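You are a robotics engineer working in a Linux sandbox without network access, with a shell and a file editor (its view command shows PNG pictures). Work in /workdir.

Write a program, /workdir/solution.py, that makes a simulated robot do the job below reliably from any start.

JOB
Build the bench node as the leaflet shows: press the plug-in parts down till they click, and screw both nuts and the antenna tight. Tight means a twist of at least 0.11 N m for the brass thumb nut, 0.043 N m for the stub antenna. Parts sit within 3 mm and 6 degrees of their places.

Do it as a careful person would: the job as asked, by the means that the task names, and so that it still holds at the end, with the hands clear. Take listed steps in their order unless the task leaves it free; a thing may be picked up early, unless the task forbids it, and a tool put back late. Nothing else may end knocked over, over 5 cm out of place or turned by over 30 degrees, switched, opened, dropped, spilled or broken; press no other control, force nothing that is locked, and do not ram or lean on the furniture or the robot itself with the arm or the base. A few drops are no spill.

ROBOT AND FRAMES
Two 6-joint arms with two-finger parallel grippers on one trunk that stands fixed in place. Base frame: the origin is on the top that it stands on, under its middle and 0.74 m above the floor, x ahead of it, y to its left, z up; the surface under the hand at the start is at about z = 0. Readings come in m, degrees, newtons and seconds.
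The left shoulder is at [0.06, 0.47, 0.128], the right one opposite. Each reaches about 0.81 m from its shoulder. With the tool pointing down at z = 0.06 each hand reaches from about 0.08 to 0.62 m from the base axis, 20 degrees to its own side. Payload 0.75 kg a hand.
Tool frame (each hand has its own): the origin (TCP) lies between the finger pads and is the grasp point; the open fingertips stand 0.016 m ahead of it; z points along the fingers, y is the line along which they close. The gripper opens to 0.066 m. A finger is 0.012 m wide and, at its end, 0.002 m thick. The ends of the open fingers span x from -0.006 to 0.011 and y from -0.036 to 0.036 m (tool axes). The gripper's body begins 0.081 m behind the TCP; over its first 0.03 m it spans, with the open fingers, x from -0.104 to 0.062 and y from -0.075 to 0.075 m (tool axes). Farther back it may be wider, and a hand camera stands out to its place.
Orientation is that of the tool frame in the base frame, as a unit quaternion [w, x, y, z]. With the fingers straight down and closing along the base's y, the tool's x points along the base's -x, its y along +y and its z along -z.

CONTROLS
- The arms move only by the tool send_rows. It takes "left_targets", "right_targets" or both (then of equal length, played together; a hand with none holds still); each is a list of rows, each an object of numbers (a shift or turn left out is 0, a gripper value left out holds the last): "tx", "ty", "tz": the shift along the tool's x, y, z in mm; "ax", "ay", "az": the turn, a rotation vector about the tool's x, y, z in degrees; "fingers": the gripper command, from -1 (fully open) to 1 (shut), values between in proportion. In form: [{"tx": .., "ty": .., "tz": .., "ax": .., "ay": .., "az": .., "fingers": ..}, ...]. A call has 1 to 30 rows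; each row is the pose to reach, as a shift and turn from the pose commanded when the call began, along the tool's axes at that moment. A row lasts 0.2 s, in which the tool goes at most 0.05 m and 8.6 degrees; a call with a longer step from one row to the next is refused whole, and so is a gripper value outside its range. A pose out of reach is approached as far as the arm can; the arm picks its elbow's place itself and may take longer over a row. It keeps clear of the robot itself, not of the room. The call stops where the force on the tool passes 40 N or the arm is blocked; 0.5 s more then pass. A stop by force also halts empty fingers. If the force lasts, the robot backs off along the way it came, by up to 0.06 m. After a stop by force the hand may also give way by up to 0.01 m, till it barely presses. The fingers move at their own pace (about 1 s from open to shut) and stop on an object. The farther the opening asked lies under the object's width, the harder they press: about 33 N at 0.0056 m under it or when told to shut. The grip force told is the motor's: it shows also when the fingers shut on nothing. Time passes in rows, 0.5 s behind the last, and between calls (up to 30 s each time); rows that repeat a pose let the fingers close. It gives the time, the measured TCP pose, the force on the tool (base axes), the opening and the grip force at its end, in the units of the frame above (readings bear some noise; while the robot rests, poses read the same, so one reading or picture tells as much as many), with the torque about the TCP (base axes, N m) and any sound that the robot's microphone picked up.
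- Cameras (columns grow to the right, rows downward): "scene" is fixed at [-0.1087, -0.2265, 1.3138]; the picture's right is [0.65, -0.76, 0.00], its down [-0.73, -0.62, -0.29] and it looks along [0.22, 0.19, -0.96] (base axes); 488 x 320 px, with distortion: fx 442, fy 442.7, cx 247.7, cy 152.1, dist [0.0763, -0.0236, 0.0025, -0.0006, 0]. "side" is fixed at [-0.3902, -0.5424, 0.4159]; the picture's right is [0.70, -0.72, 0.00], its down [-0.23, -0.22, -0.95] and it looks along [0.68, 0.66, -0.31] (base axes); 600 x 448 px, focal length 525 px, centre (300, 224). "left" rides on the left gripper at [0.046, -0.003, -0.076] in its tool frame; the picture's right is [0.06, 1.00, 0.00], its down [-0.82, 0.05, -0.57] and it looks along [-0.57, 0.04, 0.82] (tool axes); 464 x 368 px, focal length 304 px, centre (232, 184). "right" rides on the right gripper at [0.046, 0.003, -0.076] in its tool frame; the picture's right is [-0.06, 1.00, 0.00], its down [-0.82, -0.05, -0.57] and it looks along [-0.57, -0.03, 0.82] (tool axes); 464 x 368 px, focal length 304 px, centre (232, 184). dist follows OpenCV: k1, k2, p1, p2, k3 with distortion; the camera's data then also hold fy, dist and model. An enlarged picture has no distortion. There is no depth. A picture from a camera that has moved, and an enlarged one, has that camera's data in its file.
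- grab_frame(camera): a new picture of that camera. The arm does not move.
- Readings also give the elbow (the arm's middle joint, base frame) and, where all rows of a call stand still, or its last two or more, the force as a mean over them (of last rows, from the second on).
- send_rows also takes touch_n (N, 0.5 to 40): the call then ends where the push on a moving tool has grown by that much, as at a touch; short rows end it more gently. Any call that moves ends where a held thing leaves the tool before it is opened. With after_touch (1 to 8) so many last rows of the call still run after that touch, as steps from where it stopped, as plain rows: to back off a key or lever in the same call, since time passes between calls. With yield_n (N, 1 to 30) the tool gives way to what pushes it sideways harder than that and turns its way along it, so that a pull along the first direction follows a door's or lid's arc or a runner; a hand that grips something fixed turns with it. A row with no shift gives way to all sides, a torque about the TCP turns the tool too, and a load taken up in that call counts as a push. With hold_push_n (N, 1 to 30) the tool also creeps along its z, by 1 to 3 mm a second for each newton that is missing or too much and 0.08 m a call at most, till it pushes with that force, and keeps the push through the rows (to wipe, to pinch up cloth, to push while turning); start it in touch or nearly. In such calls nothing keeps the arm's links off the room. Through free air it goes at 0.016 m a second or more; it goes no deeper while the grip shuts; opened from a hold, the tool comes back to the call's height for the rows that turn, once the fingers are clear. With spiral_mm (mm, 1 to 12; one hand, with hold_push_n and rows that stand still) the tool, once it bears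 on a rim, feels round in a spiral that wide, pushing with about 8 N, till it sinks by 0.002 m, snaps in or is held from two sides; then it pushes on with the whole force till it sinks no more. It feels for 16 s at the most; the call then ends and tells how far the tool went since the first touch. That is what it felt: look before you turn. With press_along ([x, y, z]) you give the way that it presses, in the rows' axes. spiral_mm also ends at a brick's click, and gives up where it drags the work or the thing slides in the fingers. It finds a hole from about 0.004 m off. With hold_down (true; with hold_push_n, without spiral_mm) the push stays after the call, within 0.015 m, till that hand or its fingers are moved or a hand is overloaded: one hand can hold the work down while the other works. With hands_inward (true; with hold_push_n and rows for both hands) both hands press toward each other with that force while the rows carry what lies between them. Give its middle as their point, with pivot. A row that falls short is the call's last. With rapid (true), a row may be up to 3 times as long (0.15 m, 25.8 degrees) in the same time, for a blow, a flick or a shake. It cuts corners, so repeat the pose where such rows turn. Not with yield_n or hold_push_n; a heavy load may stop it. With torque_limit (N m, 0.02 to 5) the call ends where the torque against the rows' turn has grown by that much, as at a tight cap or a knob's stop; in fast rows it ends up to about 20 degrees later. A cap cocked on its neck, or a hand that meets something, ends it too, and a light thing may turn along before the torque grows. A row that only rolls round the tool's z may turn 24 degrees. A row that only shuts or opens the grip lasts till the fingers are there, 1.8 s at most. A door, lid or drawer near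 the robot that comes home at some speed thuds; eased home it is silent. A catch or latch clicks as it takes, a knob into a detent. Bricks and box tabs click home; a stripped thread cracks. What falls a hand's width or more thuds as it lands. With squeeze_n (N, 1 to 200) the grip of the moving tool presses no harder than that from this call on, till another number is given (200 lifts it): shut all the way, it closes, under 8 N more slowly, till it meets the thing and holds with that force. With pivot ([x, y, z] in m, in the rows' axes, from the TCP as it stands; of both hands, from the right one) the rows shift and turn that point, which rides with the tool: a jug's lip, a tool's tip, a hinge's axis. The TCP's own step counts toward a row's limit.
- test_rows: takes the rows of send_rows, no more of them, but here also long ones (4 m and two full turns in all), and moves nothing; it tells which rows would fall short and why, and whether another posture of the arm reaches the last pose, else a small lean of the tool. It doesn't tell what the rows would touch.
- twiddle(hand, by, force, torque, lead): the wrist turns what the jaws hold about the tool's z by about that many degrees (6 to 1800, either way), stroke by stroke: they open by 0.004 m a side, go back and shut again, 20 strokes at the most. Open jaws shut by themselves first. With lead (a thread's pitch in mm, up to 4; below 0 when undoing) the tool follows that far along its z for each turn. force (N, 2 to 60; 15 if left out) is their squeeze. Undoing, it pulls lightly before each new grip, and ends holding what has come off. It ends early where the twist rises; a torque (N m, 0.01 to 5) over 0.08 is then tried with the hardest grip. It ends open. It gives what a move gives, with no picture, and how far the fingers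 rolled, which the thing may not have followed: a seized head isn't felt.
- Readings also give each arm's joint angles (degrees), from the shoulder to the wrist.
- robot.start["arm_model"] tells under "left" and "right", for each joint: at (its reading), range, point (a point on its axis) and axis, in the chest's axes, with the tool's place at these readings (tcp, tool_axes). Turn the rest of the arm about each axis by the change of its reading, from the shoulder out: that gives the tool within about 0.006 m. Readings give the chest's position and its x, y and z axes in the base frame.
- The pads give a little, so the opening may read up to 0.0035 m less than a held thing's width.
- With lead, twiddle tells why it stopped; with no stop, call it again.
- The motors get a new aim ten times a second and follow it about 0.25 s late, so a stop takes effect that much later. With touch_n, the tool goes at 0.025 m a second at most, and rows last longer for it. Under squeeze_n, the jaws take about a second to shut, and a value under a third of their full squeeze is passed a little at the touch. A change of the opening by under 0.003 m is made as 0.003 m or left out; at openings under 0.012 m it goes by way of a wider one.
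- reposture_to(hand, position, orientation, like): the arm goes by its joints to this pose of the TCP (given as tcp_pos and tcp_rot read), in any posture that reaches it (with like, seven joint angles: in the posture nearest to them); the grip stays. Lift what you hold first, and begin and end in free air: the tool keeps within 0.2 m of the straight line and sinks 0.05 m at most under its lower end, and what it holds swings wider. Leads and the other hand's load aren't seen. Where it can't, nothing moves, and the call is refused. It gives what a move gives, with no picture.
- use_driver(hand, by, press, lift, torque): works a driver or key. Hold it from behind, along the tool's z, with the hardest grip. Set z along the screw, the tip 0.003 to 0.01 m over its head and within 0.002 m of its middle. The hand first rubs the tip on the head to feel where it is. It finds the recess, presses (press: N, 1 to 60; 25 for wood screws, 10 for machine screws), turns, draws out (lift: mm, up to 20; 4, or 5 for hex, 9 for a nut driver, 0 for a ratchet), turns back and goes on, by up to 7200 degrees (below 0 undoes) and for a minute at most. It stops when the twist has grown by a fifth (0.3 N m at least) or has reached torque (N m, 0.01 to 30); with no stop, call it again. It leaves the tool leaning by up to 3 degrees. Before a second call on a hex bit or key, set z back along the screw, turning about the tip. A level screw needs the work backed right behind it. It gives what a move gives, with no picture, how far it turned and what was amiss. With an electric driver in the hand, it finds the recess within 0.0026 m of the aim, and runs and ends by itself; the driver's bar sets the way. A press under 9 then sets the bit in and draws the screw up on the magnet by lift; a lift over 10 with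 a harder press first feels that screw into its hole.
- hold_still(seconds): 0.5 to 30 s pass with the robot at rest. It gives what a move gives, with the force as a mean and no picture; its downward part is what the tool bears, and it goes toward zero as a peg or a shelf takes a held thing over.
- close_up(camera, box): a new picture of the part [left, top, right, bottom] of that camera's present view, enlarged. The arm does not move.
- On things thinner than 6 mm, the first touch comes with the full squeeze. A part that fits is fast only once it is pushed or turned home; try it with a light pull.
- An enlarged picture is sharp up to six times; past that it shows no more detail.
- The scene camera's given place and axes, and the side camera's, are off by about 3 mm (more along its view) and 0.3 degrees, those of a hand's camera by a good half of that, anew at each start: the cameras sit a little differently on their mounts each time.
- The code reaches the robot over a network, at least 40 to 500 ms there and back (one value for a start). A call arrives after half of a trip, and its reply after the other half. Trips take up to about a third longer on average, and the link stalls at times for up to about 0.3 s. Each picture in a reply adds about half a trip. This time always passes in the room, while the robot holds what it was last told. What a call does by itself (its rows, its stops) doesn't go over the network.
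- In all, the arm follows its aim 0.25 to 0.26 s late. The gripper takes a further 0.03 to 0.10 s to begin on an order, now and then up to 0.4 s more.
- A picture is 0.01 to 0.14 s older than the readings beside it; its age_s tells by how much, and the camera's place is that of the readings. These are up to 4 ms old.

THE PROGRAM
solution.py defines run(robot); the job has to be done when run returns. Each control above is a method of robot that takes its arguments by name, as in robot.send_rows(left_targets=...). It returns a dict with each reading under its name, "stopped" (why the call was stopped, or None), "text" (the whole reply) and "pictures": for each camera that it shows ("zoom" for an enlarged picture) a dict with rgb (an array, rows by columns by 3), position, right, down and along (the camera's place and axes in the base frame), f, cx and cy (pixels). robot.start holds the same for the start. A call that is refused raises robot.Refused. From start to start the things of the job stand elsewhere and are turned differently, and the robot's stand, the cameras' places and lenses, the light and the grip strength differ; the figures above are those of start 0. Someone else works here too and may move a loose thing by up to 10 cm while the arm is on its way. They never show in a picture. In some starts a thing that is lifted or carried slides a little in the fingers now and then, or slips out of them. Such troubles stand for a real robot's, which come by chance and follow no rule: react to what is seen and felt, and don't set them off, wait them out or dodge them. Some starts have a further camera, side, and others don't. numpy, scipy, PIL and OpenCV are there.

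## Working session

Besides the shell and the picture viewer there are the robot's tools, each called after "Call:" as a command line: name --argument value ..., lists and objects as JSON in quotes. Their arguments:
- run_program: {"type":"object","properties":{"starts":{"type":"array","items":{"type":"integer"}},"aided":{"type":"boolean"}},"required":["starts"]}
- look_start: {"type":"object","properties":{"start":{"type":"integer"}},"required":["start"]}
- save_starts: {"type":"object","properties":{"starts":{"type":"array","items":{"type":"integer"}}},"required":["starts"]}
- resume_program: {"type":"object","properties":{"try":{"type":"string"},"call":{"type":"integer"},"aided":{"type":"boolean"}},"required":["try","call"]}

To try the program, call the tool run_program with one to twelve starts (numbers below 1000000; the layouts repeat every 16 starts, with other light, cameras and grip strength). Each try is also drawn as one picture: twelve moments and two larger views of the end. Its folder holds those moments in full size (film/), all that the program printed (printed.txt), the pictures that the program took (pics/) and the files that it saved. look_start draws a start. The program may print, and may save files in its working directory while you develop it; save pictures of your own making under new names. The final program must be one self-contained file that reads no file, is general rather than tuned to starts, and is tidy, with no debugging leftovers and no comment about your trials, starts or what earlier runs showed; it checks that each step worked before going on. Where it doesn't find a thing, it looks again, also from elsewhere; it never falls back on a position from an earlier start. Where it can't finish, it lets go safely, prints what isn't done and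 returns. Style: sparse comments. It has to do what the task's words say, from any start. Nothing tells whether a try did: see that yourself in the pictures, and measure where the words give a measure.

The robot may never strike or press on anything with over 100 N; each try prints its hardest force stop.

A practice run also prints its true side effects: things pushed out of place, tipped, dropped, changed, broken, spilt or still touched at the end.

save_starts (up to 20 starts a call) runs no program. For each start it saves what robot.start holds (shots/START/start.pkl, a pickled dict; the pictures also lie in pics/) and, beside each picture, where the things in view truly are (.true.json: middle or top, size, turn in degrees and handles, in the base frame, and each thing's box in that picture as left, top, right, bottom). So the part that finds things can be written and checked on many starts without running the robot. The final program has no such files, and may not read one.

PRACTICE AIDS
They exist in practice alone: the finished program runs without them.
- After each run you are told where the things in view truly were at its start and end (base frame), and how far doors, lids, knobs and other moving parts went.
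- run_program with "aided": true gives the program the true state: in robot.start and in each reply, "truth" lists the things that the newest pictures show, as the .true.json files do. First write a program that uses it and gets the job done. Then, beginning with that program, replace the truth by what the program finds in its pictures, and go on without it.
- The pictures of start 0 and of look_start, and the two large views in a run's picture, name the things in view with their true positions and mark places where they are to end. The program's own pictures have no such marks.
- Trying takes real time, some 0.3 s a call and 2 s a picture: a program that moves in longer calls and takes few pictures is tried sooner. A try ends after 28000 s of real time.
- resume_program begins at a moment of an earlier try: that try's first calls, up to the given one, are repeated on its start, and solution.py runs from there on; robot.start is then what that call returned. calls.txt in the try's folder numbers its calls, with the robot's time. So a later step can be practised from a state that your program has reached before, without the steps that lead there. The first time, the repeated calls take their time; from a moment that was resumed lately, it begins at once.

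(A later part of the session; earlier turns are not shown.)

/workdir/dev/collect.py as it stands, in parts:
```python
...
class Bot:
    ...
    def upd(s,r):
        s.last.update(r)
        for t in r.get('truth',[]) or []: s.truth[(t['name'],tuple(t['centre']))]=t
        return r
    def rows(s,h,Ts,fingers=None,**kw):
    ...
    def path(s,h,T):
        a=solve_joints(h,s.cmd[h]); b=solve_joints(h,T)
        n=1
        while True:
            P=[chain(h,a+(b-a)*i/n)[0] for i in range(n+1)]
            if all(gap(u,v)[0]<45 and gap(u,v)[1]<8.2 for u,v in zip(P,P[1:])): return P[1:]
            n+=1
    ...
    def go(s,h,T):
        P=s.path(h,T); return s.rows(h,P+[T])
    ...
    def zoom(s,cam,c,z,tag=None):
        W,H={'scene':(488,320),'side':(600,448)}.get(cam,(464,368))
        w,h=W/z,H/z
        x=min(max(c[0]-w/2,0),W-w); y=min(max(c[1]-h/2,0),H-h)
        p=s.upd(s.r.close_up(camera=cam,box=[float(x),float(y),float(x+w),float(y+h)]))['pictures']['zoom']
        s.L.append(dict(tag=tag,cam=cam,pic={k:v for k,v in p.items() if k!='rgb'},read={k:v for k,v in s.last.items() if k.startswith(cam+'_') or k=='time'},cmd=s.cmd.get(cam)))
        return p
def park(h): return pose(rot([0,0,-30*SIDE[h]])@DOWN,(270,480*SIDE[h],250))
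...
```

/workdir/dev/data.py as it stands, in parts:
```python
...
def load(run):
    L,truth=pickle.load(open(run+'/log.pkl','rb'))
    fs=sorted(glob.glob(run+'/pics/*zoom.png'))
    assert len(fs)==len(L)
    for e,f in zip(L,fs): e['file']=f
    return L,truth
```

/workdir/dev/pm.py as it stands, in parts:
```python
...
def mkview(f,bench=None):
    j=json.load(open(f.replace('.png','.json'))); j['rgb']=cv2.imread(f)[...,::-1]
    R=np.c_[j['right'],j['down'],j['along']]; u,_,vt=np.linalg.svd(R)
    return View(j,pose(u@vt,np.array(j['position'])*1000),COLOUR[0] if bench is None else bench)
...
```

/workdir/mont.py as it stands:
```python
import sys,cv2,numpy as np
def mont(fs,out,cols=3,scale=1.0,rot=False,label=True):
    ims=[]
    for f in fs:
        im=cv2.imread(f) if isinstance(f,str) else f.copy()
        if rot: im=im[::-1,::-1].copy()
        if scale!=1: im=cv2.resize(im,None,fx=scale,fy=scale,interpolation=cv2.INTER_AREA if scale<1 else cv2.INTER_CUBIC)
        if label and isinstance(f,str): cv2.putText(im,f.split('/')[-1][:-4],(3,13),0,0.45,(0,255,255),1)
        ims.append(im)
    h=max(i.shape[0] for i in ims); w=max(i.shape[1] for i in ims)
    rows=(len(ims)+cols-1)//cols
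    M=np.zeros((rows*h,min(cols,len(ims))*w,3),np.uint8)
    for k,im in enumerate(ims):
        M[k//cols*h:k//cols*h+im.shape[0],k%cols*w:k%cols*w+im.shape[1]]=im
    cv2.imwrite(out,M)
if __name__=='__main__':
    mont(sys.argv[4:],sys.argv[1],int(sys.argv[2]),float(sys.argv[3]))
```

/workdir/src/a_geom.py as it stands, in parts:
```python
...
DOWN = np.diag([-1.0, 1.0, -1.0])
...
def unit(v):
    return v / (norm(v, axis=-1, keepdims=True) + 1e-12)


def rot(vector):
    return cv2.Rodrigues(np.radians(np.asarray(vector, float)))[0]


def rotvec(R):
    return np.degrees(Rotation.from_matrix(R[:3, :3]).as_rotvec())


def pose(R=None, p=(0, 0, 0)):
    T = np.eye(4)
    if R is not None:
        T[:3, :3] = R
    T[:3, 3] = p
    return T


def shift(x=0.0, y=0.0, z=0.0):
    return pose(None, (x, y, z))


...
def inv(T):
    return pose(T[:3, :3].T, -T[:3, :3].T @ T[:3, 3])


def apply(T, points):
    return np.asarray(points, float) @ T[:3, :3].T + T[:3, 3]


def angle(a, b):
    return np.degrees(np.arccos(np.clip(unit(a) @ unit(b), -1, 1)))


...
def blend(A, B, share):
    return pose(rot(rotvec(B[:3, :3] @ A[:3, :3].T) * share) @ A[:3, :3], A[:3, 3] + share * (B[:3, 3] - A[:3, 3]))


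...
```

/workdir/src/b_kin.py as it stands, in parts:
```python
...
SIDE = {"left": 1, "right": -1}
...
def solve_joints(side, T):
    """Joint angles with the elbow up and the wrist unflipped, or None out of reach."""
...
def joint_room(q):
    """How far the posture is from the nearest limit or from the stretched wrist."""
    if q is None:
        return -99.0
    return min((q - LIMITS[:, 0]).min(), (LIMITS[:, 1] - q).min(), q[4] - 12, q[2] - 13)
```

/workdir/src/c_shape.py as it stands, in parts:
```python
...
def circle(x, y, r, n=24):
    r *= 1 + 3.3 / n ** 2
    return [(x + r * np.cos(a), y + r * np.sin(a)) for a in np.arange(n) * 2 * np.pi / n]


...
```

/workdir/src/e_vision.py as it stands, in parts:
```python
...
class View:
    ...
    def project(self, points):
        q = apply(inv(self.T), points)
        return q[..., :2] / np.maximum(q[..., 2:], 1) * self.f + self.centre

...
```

View /tmp/m.png

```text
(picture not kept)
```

```bash
cd /workdir; ls runs/007_start0/film; python3 - <<'E'
import pickle
s=pickle.load(open('shots/0/start.pkl','rb'))
print(s.keys()); print(s['arm_model']['right']); print(s['text'][-900:])
E
```

```text
00_0s.png
01_12s.png
02_23s.png
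03_34s.png
04_44s.png
05_57s.png
06_73s.png
07_85s.png
08_96s.png
09_107s.png
10_119s.png
11_131s.png
dict_keys(['stopped', 'text', 'time', 'left_tcp_pos', 'left_tcp_rot', 'left_force', 'left_wrist_torque', 'left_grip_width', 'left_gripper_force', 'left_joint angles', 'left_elbow', 'right_tcp_pos', 'right_tcp_rot', 'right_force', 'right_wrist_torque', 'right_grip_width', 'right_gripper_force', 'right_joint angles', 'right_elbow', 'chest position', 'chest axes', 'pictures', 'arm_model'])
{'at': [52.0, 17.31, 0.0, 69.78, 0.0, 93.66, 51.93], 'range': [[-175.0, 175.0], [-104.0, 70.0], [0.0, 0.0], [2.0, 178.0], [-175.0, 175.0], [-105.0, 126.0], [-175.0, 175.0]], 'point': [[0.06, -0.47, -0.048], [0.06, -0.47, 0.0], [0.06, -0.47, 0.0], [0.15, -0.3549, 0.2687], [0.2729, -0.1975, 0.2789], [0.3344, -0.1188, 0.284], [0.3336, -0.1198, 0.1792]], 'axis': [[0.0, 0.0, 1.0], [-0.788, 0.6156, 0.0], [0.0, 0.0, 0.0], [-0.788, 0.6156, 0.0], [0.6149, 0.787, 0.0508], [-0.788, 0.6156, 0.0], [-0.008, -0.0103, -0.9999]], 'slides': [False, False, False, False, False, False, False], 'tcp': [0.3329, -0.1208, 0.0842], 'tool_axes': [[-1.0, -0.0005, 0.0072], [-0.0006, 0.9999, -0.0103], [-0.0072, -0.0103, -0.9999]]}
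time: 0.0
left_tcp_pos: [0.3316, 0.1262, 0.2123]
left_tcp_rot: [-0.004, 0.001, 1.0, 0.005]
left_force: [-0.2, 0.1, 0.1]
left_wrist_torque: [0.01, -0.02, 0.01]
left_grip_width: 0.0661
left_gripper_force: 0.1
left_joint angles: [51.7, 16.2, 0.0, 71.4, 0.0, 93.2, 51.6]
left_elbow: [0.1468, 0.359, 0.399]
right_tcp_pos: [0.3328, -0.1209, 0.2122]
right_tcp_rot: [-0.003, 0.0, 1.0, -0.005]
right_force: [-0.8, -0.2, -0.7]
right_wrist_torque: [0.03, -0.01, -0.03]
right_grip_width: 0.0661
right_gripper_force: 0.1
right_joint angles: [52.0, 17.3, 0.0, 69.8, 0.0, 93.7, 51.9]
right_elbow: [0.15, -0.3549, 0.3971]
chest position: [0.0001, 0.0001, 0.1281]
chest axes: [[1.0, 0.0, 0.0], [0.0, 1.0, 0.0], [0.0, 0.0, 1.0]]
```

```bash
cd /workdir; python3 mont.py /tmp/m.png 3 1 runs/007_start0/film/11*.png runs/007_start0/film/10*.png shots/0/pics/000_side.png shots/3/pics/000_scene.png shots/15/pics/000_scene.png shots/3/pics/000_side.png; python3 -c "
import cv2;print(cv2.imread('/tmp/m.png').shape)"
```

```text
(896, 1920, 3)
```

View /tmp/m.png

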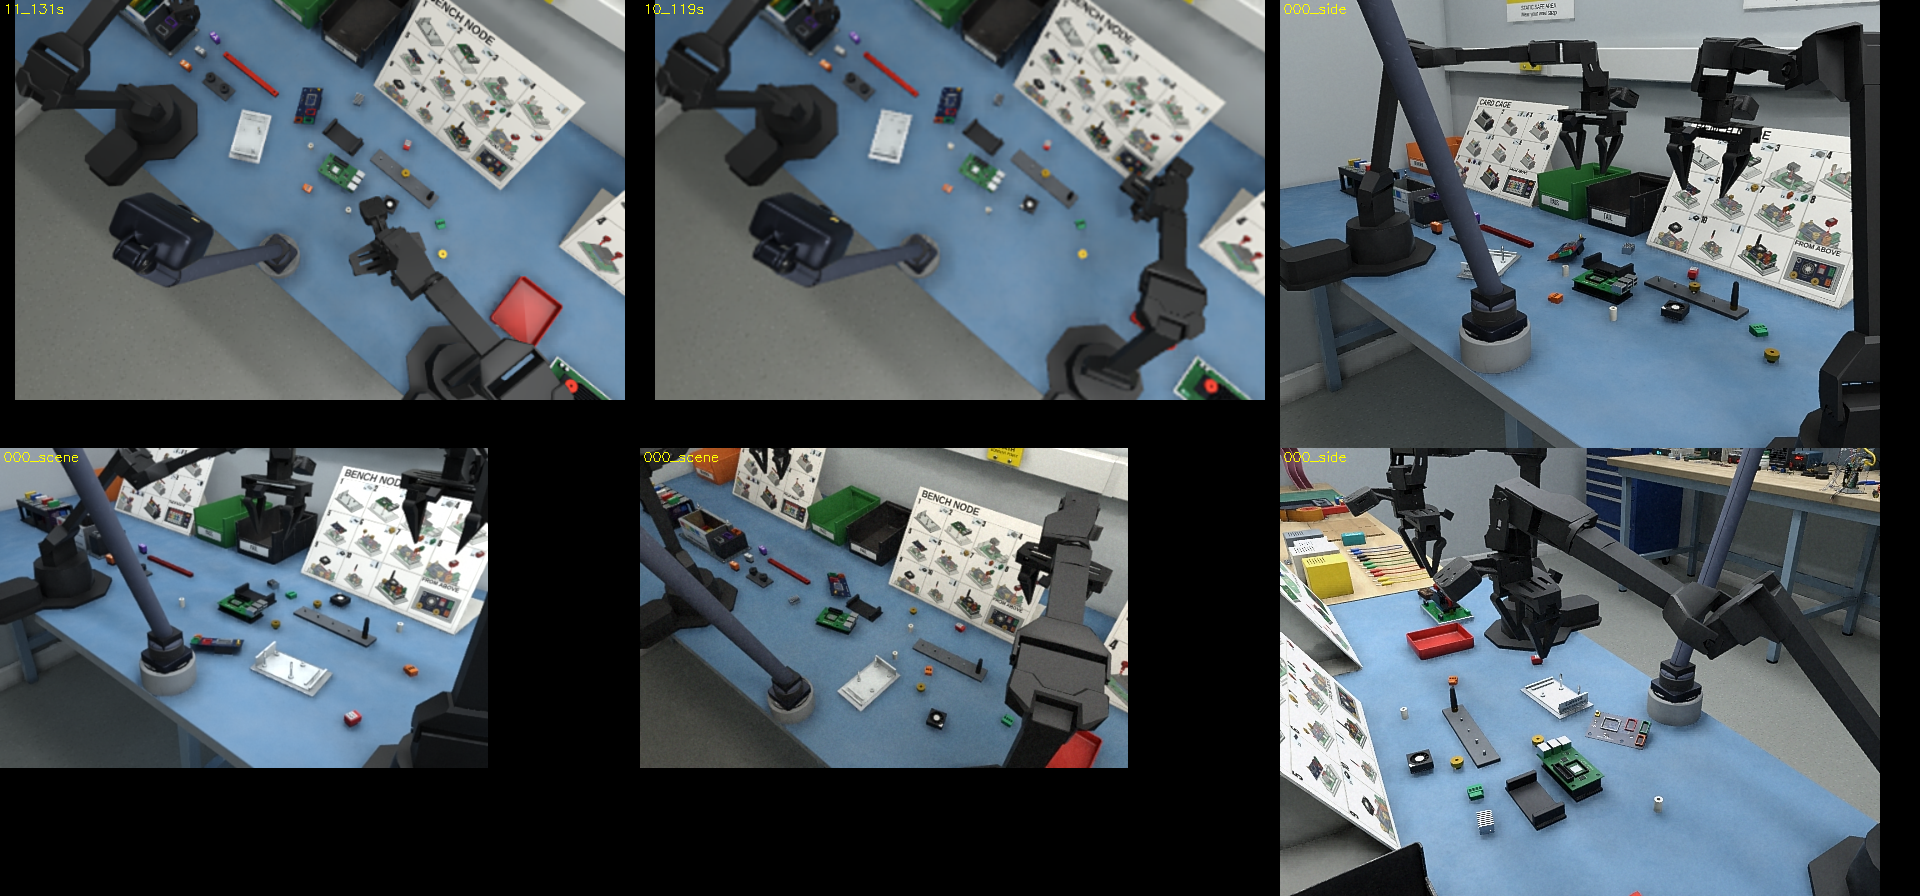

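```bash
cd /workdir; cat > dev/x2.py <<'E'
def run(robot):
    import time
    b=Bot(robot); b.upd(robot.start); out=[]; rng=np.random.default_rng(int(abs(robot.start['right_tcp_pos'][0])*1e4))
    def rowof(h,T):
        D=inv(b.cmd[h])@T
        return dict(zip(('tx','ty','tz','ax','ay','az'),map(float,np.r_[D[:3,3],rotvec(D)])))
    for h,o,n in(('right','left',260),('left','right',60)):
        b.go(o,park(o)); b.go(h,pose(rot([0,0,-45*SIDE[h]])@DOWN,(300,150*SIDE[h],150)))
        k=0
        while k<n:
            y=rng.uniform(-130,330)*SIDE[h]; z=rng.choice([15,15,40,70,120,200,300]); yaw=rng.uniform(-110,200)*-SIDE[h]
            lean=np.r_[rng.normal(0,22,2),0]*(rng.random()<0.4)
            R=rot(lean)@rot([0,0,yaw])@DOWN
            A=pose(R,(300,y,z)); B=pose(R,(-20,y,z))
            if min(joint_room(solve_joints(h,blend(A,B,s))) for s in(0,.3,.6,.8))<3: continue
            P=b.path(h,A); P=P[len(P)//3::max(1,len(P)//3)]+[A,B]
            try: r=robot.test_rows(**{h+'_targets':[rowof(h,T) for T in P]})['text']
            except robot.Refused as e: r='refused '+str(e)
            out.append((h,A,B,len(P),r)); k+=1
        pickle.dump(out,open('log.pkl','wb'))
E
(cat src/a_geom.py src/b_kin.py dev/collect.py dev/x2.py) > solution.py
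```

```text
(no output)
```

Call:
run_program --starts '[0,2]'

```text
start 0: the program ran to its end; ended at 53 s after 324 calls; force stops 0; side effects: none; picture: runs/008_start0/film.png
truly, at the start (base frame, m): node chassis middle [0.186, 0.263, 0.021], turned 28.0 degrees; computer board middle [0.255, 0.019, 0.031], turned -84.0 degrees; controller board middle [0.345, 0.203, 0.008], turned -153.0 degrees; nylon spacer middle [0.194, -0.054, 0.01], turned -73.0 degrees; nylon spacer middle [0.262, 0.125, 0.01], turned -107.0 degrees; chip cooler middle [0.442, 0.116, 0.008], turned -161.0 degrees; brass thumb nut middle [0.257, -0.292, 0.008], turned 80.0 degrees; brass thumb nut middle [0.358, -0.102, 0.016], turned -81.0 degrees; four-pole plug middle [0.315, -0.246, 0.006], turned -124.0 degrees; three-pole plug middle [0.174, 0.061, 0.006], turned 102.0 degrees; radio module middle [0.423, -0.058, 0.01], turned 108.0 degrees; clip-in fan middle [0.271, -0.121, 0.01], turned 102.0 degrees; stub antenna middle [0.348, -0.184, 0.033], turned 88.0 degrees; board rest middle [0.335, 0.08, 0.011], turned -90.0 degrees; peg block middle [0.35, -0.106, 0.008], turned -92.0 degrees; board rest middle [0.255, 0.024, 0.011], turned -84.0 degrees
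truly, at the end (base frame, m): node chassis middle [0.186, 0.263, 0.021], turned 28.0 degrees; computer board middle [0.255, 0.019, 0.031], turned -84.0 degrees; controller board middle [0.345, 0.203, 0.008], turned -153.0 degrees; nylon spacer middle [0.194, -0.054, 0.01], turned -73.0 degrees; nylon spacer middle [0.262, 0.125, 0.01], turned -107.0 degrees; chip cooler middle [0.442, 0.116, 0.008], turned -161.0 degrees; brass thumb nut middle [0.257, -0.292, 0.008], turned 80.0 degrees; brass thumb nut middle [0.358, -0.102, 0.016], turned -81.0 degrees; four-pole plug middle [0.315, -0.246, 0.006], turned -124.0 degrees; three-pole plug middle [0.174, 0.061, 0.006], turned 102.0 degrees; radio module middle [0.423, -0.058, 0.01], turned 108.0 degrees; clip-in fan middle [0.271, -0.121, 0.01], turned 102.0 degrees; stub antenna middle [0.348, -0.184, 0.033], turned 88.0 degrees; board rest middle [0.335, 0.08, 0.011], turned -90.0 degrees; board rest middle [0.255, 0.024, 0.011], turned -84.0 degrees; scrap tray middle [0.27, -0.515, 0.014], turned -90.0 degrees

start 2: the program ran to its end; ended at 72 s after 324 calls; force stops 0; side effects: none; picture: runs/008_start2/film.png
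truly, at the start (base frame, m): node chassis middle [0.254, -0.03, 0.021], turned -99.0 degrees; computer board middle [0.257, 0.151, 0.031], turned -85.0 degrees; controller board middle [0.44, 0.207, 0.008], turned 61.0 degrees; nylon spacer middle [0.471, -0.045, 0.01], turned 163.0 degrees; nylon spacer middle [0.245, -0.164, 0.01], turned 32.0 degrees; chip cooler middle [0.064, 0.083, 0.008], turned 137.0 degrees; brass thumb nut middle [0.123, -0.09, 0.008], turned 107.0 degrees; brass thumb nut middle [0.373, -0.2, 0.008], turned 78.0 degrees; four-pole plug middle [0.309, -0.225, 0.006], turned -33.0 degrees; three-pole plug middle [0.137, -0.036, 0.006], turned 127.0 degrees; radio module middle [0.258, -0.261, 0.01], turned -112.0 degrees; clip-in fan middle [0.197, -0.153, 0.01], turned 166.0 degrees; stub antenna middle [0.379, -0.112, 0.033], turned 102.0 degrees; board rest middle [0.335, 0.13, 0.011], turned -90.0 degrees; peg block middle [0.363, -0.036, 0.008], turned -78.0 degrees; board rest middle [0.256, 0.157, 0.011], turned -85.0 degrees
truly, at the end (base frame, m): node chassis middle [0.254, -0.03, 0.021], turned -99.0 degrees; computer board middle [0.257, 0.151, 0.031], turned -85.0 degrees; controller board middle [0.44, 0.207, 0.008], turned 61.0 degrees; nylon spacer middle [0.471, -0.045, 0.01], turned 163.0 degrees; nylon spacer middle [0.245, -0.164, 0.01], turned 32.0 degrees; chip cooler middle [0.064, 0.083, 0.008], turned 137.0 degrees; brass thumb nut middle [0.123, -0.09, 0.008], turned 107.0 degrees; brass thumb nut middle [0.373, -0.2, 0.008], turned 78.0 degrees; four-pole plug middle [0.309, -0.225, 0.006], turned -33.0 degrees; three-pole plug middle [0.137, -0.036, 0.006], turned 127.0 degrees; radio module middle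 [0.258, -0.261, 0.01], turned -112.0 degrees; clip-in fan middle [0.197, -0.153, 0.01], turned 166.0 degrees; stub antenna middle [0.379, -0.112, 0.033], turned 102.0 degrees; board rest middle [0.335, 0.13, 0.011], turned -90.0 degrees; board rest middle [0.256, 0.157, 0.011], turned -85.0 degrees; long thumb nut middle [0.191, -0.606, 0.057], turned -90.0 degrees
```

```bash
cd /workdir; python3 - <<'E'
import pickle,re,collections
o=pickle.load(open('runs/008_start0/log.pkl','rb'))+pickle.load(open('runs/008_start2/log.pkl','rb'))
c=collections.Counter(re.sub(r'[-\d.]+','N',e[4]) for e in o)
for k,v in c.most_common(14): print(v,k[:330])
print(o[0][3:],o[1][3:])
E
```

```text
490 right hand would fall short: row N (row N: the arm would meet the robot's body; short by N m and N degrees; no clear posture reaches the last pose from here)
114 left hand would fall short: row N (row N: the arm would meet the robot's body; short by N m and N degrees; no clear posture reaches the last pose from here)
22 right hand would fall short: row N (row N: the arm would meet the robot's body; short by N m and N degrees; no clear posture reaches the last pose from here; it does with the tool turned by [N, N, N] degrees about the base axes)
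3 every row is in reach
3 left hand would fall short: row N (row N: the arm would meet the robot's body; short by N m and N degrees; no clear posture reaches the last pose from here; it does with the tool turned by [N, N, N] degrees about the base axes)
2 right hand would fall short: row N, N, N (row N: the arm would meet the robot's body; short by N m and N degrees; no clear posture reaches the last pose from here)
1 right hand would fall short: row N, N (row N: joint N at its end (N is at the shoulder); short by N m and N degrees; no clear posture reaches the last pose from here)
1 right hand would fall short: row N, N (row N: the arm would meet the robot's body; short by N m and N degrees; no clear posture reaches the last pose from here)
1 right hand would fall short: row N (row N: joint N at its end (N is at the shoulder); short by N m and N degrees; no clear posture reaches the last pose from here)
1 left hand would fall short: row N, N, N (row N: joint N at its end (N is at the shoulder); short by N m and N degrees; no clear posture reaches the last pose from here)
1 left hand would fall short: row N, N, N (row N: the arm would meet the robot's body; short by N m and N degrees; no clear posture reaches the last pose from here)
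1 left hand would fall short: row N, N (row N: the arm would meet the robot's body; short by N m and N degrees; no clear posture reaches the last pose from here)
(4, "right hand would fall short: row 4 (row 4: the arm would meet the robot's body; short by 0.164 m and 0.0 degrees; no clear posture reaches the last pose from here)") (4, "right hand would fall short: row 4 (row 4: the arm would meet the robot's body; short by 0.132 m and 0.0 degrees; no clear posture reaches the last pose from here)")
```

```bash
cd /workdir; cat > dev/x2a.py <<'E'
import sys; sys.path.insert(0,'/workdir/dev')
from pm import *
import pickle,re
o=pickle.load(open('runs/008_start0/log.pkl','rb'))+pickle.load(open('runs/008_start2/log.pkl','rb'))
D=[]
for h,A,B,n,t in o:
    m=re.search(r"row (\d+) \(row \d+: the arm would meet the robot's body; short by ([\d.]+) m and ([\d.]+)",t)
    if m and int(m[1])==n and float(m[3])<1: D.append((h,shift(x=float(m[2])*1000)@B))
pickle.dump(D,open('dev/keepout.pkl','wb'))
if __name__=='__main__':
  im=np.full((900,1800,3),255,np.uint8)
  for h,T in D:
    lean=angle(T[:3,2],-Z); z=T[2,3]
    for k,P in enumerate((T[:3,3],apply(T,(0,0,-100)),apply(T,(0,0,-200)))):
        c={15:(0,0,255),40:(0,128,255),70:(0,200,200),120:(0,160,0),200:(255,100,0),300:(128,0,128)}[int(round(z))]
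        u=(int(k*600+60+P[0]*1.7),int(300-P[1]*-SIDE[h]*1.7))
        cv2.circle(im,u,4,c,-1 if lean<1 else 1)
  for k in range(3):
    for x in range(0,301,50): cv2.line(im,(int(k*600+60+x*1.7),0),(int(k*600+60+x*1.7),900),(200,200,200))
  for y in range(-350,151,50): cv2.line(im,(0,int(300-y*1.7)),(1800,int(300-y*1.7)),(200,200,200) if y else (0,0,0))
  cv2.imwrite('/tmp/m.png',im); print(len(D))
E
python3 dev/x2a.py
```

```text
629
```

View /tmp/m.png

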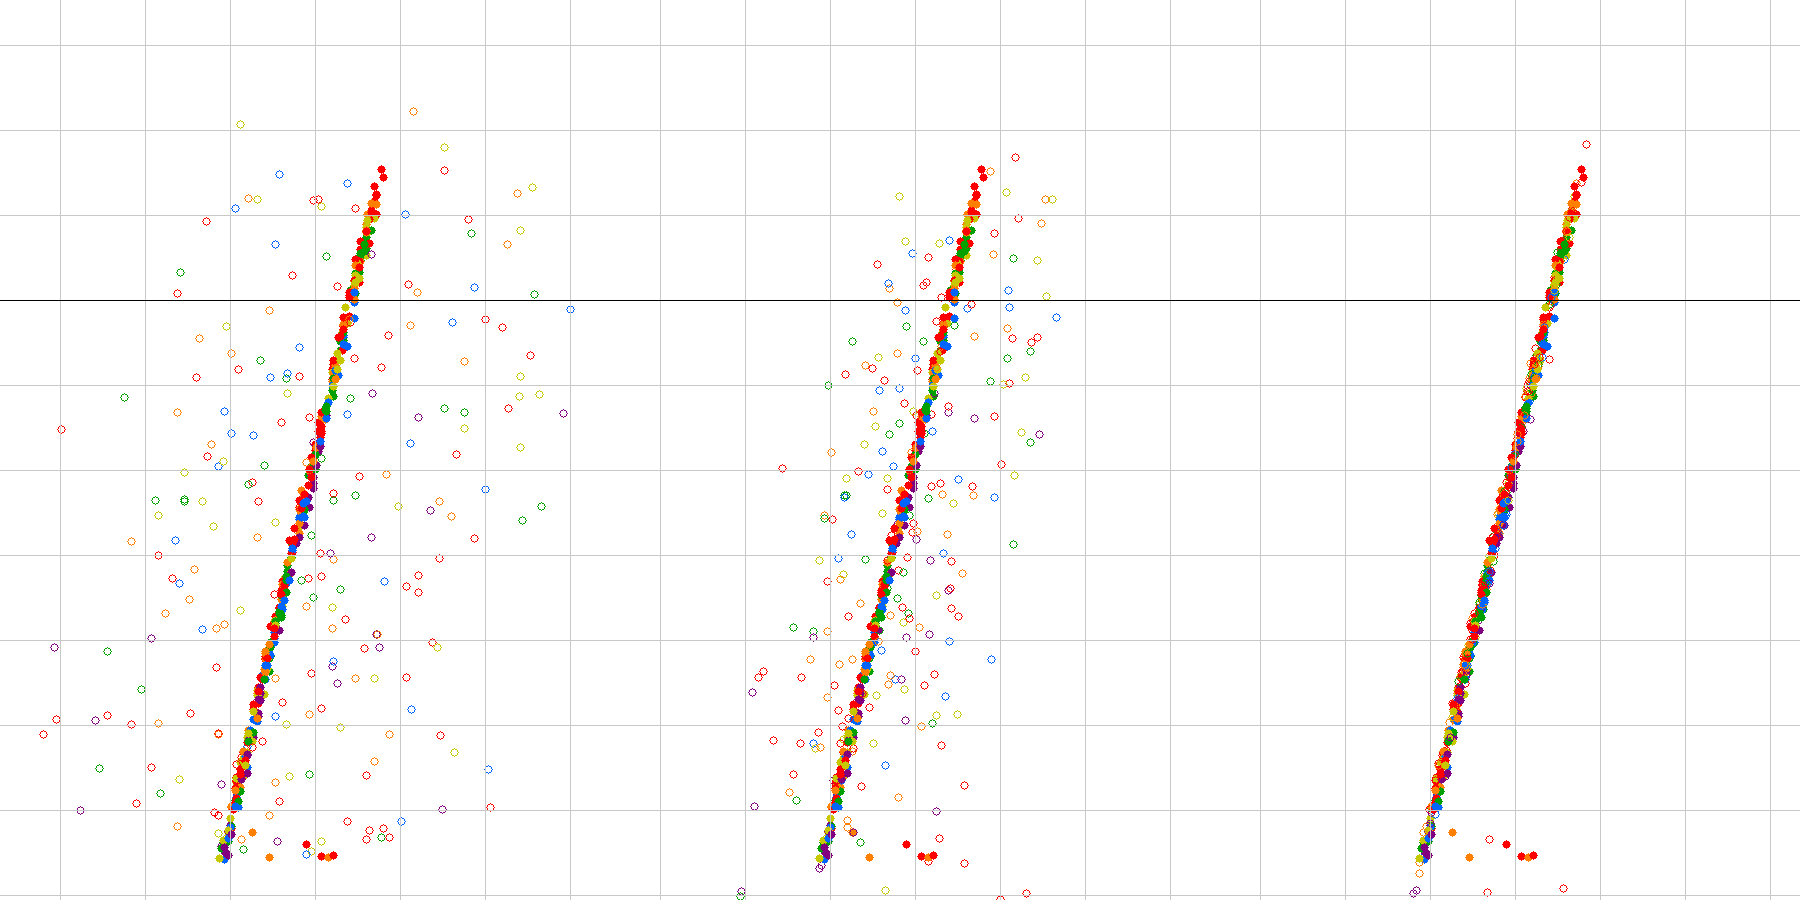

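```bash
cd /workdir; cat > /tmp/a.py <<'E'
import sys; sys.path.insert(0,'/workdir/dev')
from x2a import *
np.set_printoptions(precision=1,suppress=True,linewidth=220)
Q=np.array([solve_joints(h,T)*[-SIDE[h],1,1,1,1,1] for h,T in D if solve_joints(h,T) is not None]); print(np.percentile(Q[:,0],[0,1,2,5,25,50,75,95,100]))
print(Q[Q[:,0]<73])
for h,A,B,n,t in o:
    if 'every' in t: print(h,B[:3,3],solve_joints(h,A),solve_joints(h,B))
k=0
for h,A,B,n,t in o:
    m=re.search(r'turned by (\[.*\])',t)
    if m and k<9: k+=1; print(h,B[:3,3],solve_joints(h,B),m[1],solve_joints(h,pose(rot(eval(m[1]))@B[:3,:3],B[:3,3])))
import glob
for s in range(16):
    st=pickle.load(open(f'shots/{s}/start.pkl','rb')); print(s,st['left_joint angles'][0],st['right_joint angles'][0],st['chest position'],st['arm_model']['right']['point'][0],end=' | ')
E
python3 /tmp/a.py
```

```text
[16.5 55.7 69.  75.6 76.4 76.6 76.7 76.9 77.2]
[[  56.6  -18.   154.4    0.    43.7  -95.3]
 [  26.6  -13.7  156.3   41.4   39.4   88.5]
 [  60.   -41.9  157.4   -1.3   48.4  -78.3]
 [  58.8  -22.3  160.3  -14.6   26.3 -113.8]
 [  20.   -26.7  155.2   38.5   62.3 -148.2]
 [  46.3  -17.4  154.4    8.9   37.    51. ]
 [  21.3    0.6  148.4  -41.1   58.6  -48.3]
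 [  72.6  -52.7  122.5   28.9   87.4   88.6]
 [  16.5  -46.5  156.9   40.4   79.1  113.7]
 [  60.5  -17.7  154.1    0.    43.6  -86.5]
 [  55.4  -22.8  151.6    0.    51.2  -72.7]
 [  71.3  -24.5  152.8    0.    51.7  -86.9]
 [  63.9  -16.1  155.3  -26.8   35.8  -75. ]
 [  54.8  -17.1  153.6    0.    43.5  -83.6]
 [  66.1  -26.9  154.4    0.    52.5 -137.9]]
right [ -20.  -196.3   15. ] [  25.6   31.7  105.6   46.5   80.4 -118. ] [  74.     7.3  155.6   97.    50.3 -134.2]
right [ -20.  -267.3  120. ] [ 15.1  15.8 109.   42.1  95.9 -41.1] [ 62.5 -36.4 162.2  66.6  63.8 -19.5]
right [ -20.  -290.4   15. ] [ 27.7  29.2 102.3  13.8  89.3   8.6] [ 74.5   0.9 151.3  47.5  58.2  23.8]
right [ -20.  -228.8  120. ] [  89.2   -2.8  121.1   24.8   84.5 -112.4] [-9.0, 28.0, -6.0] [  76.2    8.5  123.4   42.8   95.5 -130. ]
right [ -20.  -244.7   15. ] [ 90.8  -9.  151.1  41.3  35.7  62.7] [3.0, 30.0, 4.0] [ 68.    9.7 150.3  65.9  60.5  15.4]
right [ -20. -127.   70.] [ 91.8  -1.6 128.5  32.1  40.8 -92.5] [10.0, 28.0, 5.0] [  75.8    7.2  134.3   73.7   57.6 -143.3]
right [ -20.  -296.2   15. ] [ 91.    1.1 142.3  26.   61.2 -50.3] [3.0, 27.0, -12.0] [ 70.   10.7 147.6  46.9  67.4 -84. ]
right [ -20.  -290.4  120. ] [102.5 -31.9 141.2  12.4  66.1  63.5] [5.0, 29.0, 1.0] [ 71.9 -29.2 149.2  43.6  73.2  18.4]
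right [ -20. -249.   40.] [107.5 -24.7 158.3   8.1  20.2 -70.6] [6.0, 27.0, 12.0] [  71.1  -10.3  161.8   77.9   48.9 -172.5]
right [ -20.  -247.3  300. ] [ 95.1 -44.8 120.4  18.5  71.   10.2] [3.0, 13.0, 7.0] [ 74.6 -44.3 125.3  44.4  77.6 -14.9]
right [ -20.  -199.3  300. ] [ 91.6 -15.5  95.3  21.5  99.4  53.6] [2.0, 30.0, 0.0] [ 74.2 -15.5 107.   50.1 100.2  35.9]
right [ -20.  -249.7   15. ] [ 89.4   5.2 135.8  28.3  60.1   9.3] [-9.0, 28.0, -4.0] [ 75.2  21.1 132.1  43.3  77.1 -14.3]
0 51.7 52.0 [0.0001, 0.0001, 0.1281] [0.06, -0.47, -0.048] | 1 64.0 20.1 [-0.0, 0.0001, 0.1279] [0.06, -0.47, -0.048] | 2 54.4 49.4 [0.0001, 0.0001, 0.128] [0.06, -0.47, -0.048] | 3 64.4 28.7 [-0.0, 0.0001, 0.128] [0.06, -0.47, -0.048] | 4 -0.1 35.9 [0.0, 0.0001, 0.128] [0.06, -0.47, -0.048] | 5 0.0 36.0 [0.0, -0.0, 0.128] [0.06, -0.47, -0.048] | 6 64.5 8.7 [-0.0, -0.0003, 0.1278] [0.06, -0.47, -0.048] | 7 64.1 16.8 [-0.0001, -0.0001, 0.128] [0.06, -0.47, -0.048] | 8 0.1 15.5 [0.0001, -0.0, 0.1281] [0.06, -0.47, -0.048] | 9 56.2 29.3 [0.0, 0.0, 0.1281] [0.06, -0.47, -0.048] | 10 63.5 37.1 [-0.0, 0.0, 0.128] [0.06, -0.47, -0.048] | 11 0.2 28.4 [-0.0001, 0.0002, 0.1282] [0.06, -0.47, -0.048] | 12 63.9 14.8 [0.0, 0.0, 0.1281] [0.06, -0.47, -0.048] | 13 64.0 7.8 [-0.0001, -0.0001, 0.128] [0.06, -0.47, -0.048] | 14 55.8 36.0 [0.0, -0.0, 0.128] [0.06, -0.47, -0.048] | 15 -0.1 17.1 [-0.0001, 0.0001, 0.128] [0.06, -0.47, -0.048] | 
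```

```bash
cd /workdir
cat > dev/x3.py <<'E'
def run(robot):
    b=Bot(robot); b.upd(robot.start); h='right'
    b.go('left',park('left'))
    sp=robot.start['pictures']['side']; eye=np.array(sp['position'])*1000
    def shot(P,z):
        q=np.array([sp['right'],sp['down'],sp['along']])@(P-eye)
        b.zoom('side',np.array([300,224])+525*q[:2]/q[2],z,b.T(h))
    p=np.array([230,-200,130.]); v=unit(p-eye); zt=unit(-Z+v*(v@Z)); w=np.cross(zt,v)
    for R,f in((np.c_[v,w,zt],-1),(np.c_[v,w,zt],1),(np.c_[-w,v,zt],1),(np.c_[w,-v,zt],1),(np.c_[-v,-w,zt],.4)):
        T=pose(R,p)
        if joint_room(solve_joints(h,T))<2: print('skip'); continue
        b.rows(h,b.path(h,T)+[T]*5,f)
        shot(apply(T,(0,0,-30)),5); shot(apply(T,(0,0,-110)),2.2)
    for h in SIDE:
        b.go(h,pose(rot([0,0,-60*SIDE[h]])@DOWN,(190,230*SIDE[h],110)) if h=='right' else pose(rot([0,0,-120])@DOWN,(280,330,110)))
        for f in(-1,-.3,.3,.7,1):
            b.rows(h,[b.cmd[h]]*4,f); b.zoom(h,(232,184),1.0,'full'); b.zoom(h,(232,150),1.7,'fingers')
    pickle.dump(b.L,open('log.pkl','wb'))
E
(cat src/a_geom.py src/b_kin.py dev/collect.py dev/x3.py) > solution.py; (for i in $(seq 40); do ps -eo pid,pcpu,rss,cmd --sort=-pcpu | head -4 | cut -c1-150; sleep 2; done > /tmp/ps.txt 2>&1 &)
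```

```text
(no output)
```

Call:
run_program --starts '[0]'

```text
start 0: the program ran to its end; ended at 60 s after 50 calls; force stops 0; side effects: none; picture: runs/009_start0/film.png
truly, at the start (base frame, m): node chassis middle [0.186, 0.263, 0.021], turned 28.0 degrees; computer board middle [0.255, 0.019, 0.031], turned -84.0 degrees; controller board middle [0.345, 0.203, 0.008], turned -153.0 degrees; nylon spacer middle [0.194, -0.054, 0.01], turned -73.0 degrees; nylon spacer middle [0.262, 0.125, 0.01], turned -107.0 degrees; chip cooler middle [0.442, 0.116, 0.008], turned -161.0 degrees; brass thumb nut middle [0.257, -0.292, 0.008], turned 80.0 degrees; brass thumb nut middle [0.358, -0.102, 0.016], turned -81.0 degrees; four-pole plug middle [0.315, -0.246, 0.006], turned -124.0 degrees; three-pole plug middle [0.174, 0.061, 0.006], turned 102.0 degrees; radio module middle [0.423, -0.058, 0.01], turned 108.0 degrees; clip-in fan middle [0.271, -0.121, 0.01], turned 102.0 degrees; stub antenna middle [0.348, -0.184, 0.033], turned 88.0 degrees; board rest middle [0.335, 0.08, 0.011], turned -90.0 degrees; peg block middle [0.35, -0.106, 0.008], turned -92.0 degrees; board rest middle [0.255, 0.024, 0.011], turned -84.0 degrees
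truly, at the end (base frame, m): node chassis middle [0.186, 0.263, 0.021], turned 28.0 degrees; computer board middle [0.255, 0.019, 0.031], turned -84.0 degrees; controller board middle [0.345, 0.203, 0.008], turned -153.0 degrees; nylon spacer middle [0.194, -0.054, 0.01], turned -73.0 degrees; nylon spacer middle [0.262, 0.125, 0.01], turned -107.0 degrees; chip cooler middle [0.442, 0.116, 0.008], turned -161.0 degrees; brass thumb nut middle [0.257, -0.292, 0.008], turned 80.0 degrees; brass thumb nut middle [0.358, -0.102, 0.016], turned -81.0 degrees; four-pole plug middle [0.315, -0.246, 0.006], turned -124.0 degrees; three-pole plug middle [0.174, 0.061, 0.006], turned 102.0 degrees; radio module middle [0.423, -0.058, 0.01], turned 108.0 degrees; clip-in fan middle [0.271, -0.121, 0.01], turned 102.0 degrees; stub antenna middle [0.348, -0.184, 0.033], turned 88.0 degrees; knurled nut middle [0.235, 0.396, 0.019], turned 90.0 degrees; locking bar middle [0.315, 0.38, 0.006], turned -90.0 degrees; nut block middle [0.235, 0.42, 0.007], turned -90.0 degrees
```

```bash
cd /workdir; sed -n 41,48p /tmp/ps.txt; cat > /tmp/a.py <<'E'
import sys; sys.path.insert(0,'/workdir/dev')
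from pm import *
from mont import mont
import pickle,glob
L=pickle.load(open('runs/009_start0/log.pkl','rb')); fs=sorted(glob.glob('runs/009_start0/pics/*zoom.png')); ims=[]
for i,(e,f) in enumerate(zip(L,fs)):
    if e['cam']!='side': continue
    v=mkview(f); T=e['tag']; d=unit(T[:3,3]-v.T[:3,3]); ax=X if abs(T[:3,0]@d)<.5 else Y
    s=(0.27,0.7)[i%2]; u,w=np.meshgrid((np.arange(460)-230)*s,np.arange(440)*s+(-95,-275)[i%2])
    px=v.project(apply(T,u[...,None]*ax+w[...,None]*Z)).astype(np.float32)
    im=cv2.remap(cv2.imread(f),px[...,0],px[...,1],cv2.INTER_CUBIC); im=(255*(im/255)**.55).astype(np.uint8)
    st=(10,25)[i%2]
    for k in range(-300,300,st):
        x=int(230+k/s); y=int((k-(-95,-275)[i%2])/s)
        im[::4,x:x+1]=(0,255,255) if k else (0,0,255); im[y:y+1,::4]=(0,255,255) if k else (0,0,255)
    cv2.putText(im,'xy'[int(ax[1])]+f' grid {st}',(3,14),0,.5,(255,255,255)); ims.append(im)
mont([ims[i] for i in (0,2,4,6,1,3,5,7) if i<len(ims)],'/tmp/m.png',4); print(len(ims))
E
python3 /tmp/a.py
```

```text
  PID %CPU   RSS CMD
    1  0.2 13800 /process_api --firecracker-init --addr 0.0.0.0:2024 --max-ws-buffer-size 32768 --block-local-connections --log-vsock-port 5002 --cont
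  PID %CPU   RSS CMD
    1  0.2 13812 /process_api --firecracker-init --addr 0.0.0.0:2024 --max-ws-buffer-size 32768 --block-local-connections --log-vsock-port 5002 --cont
10
```

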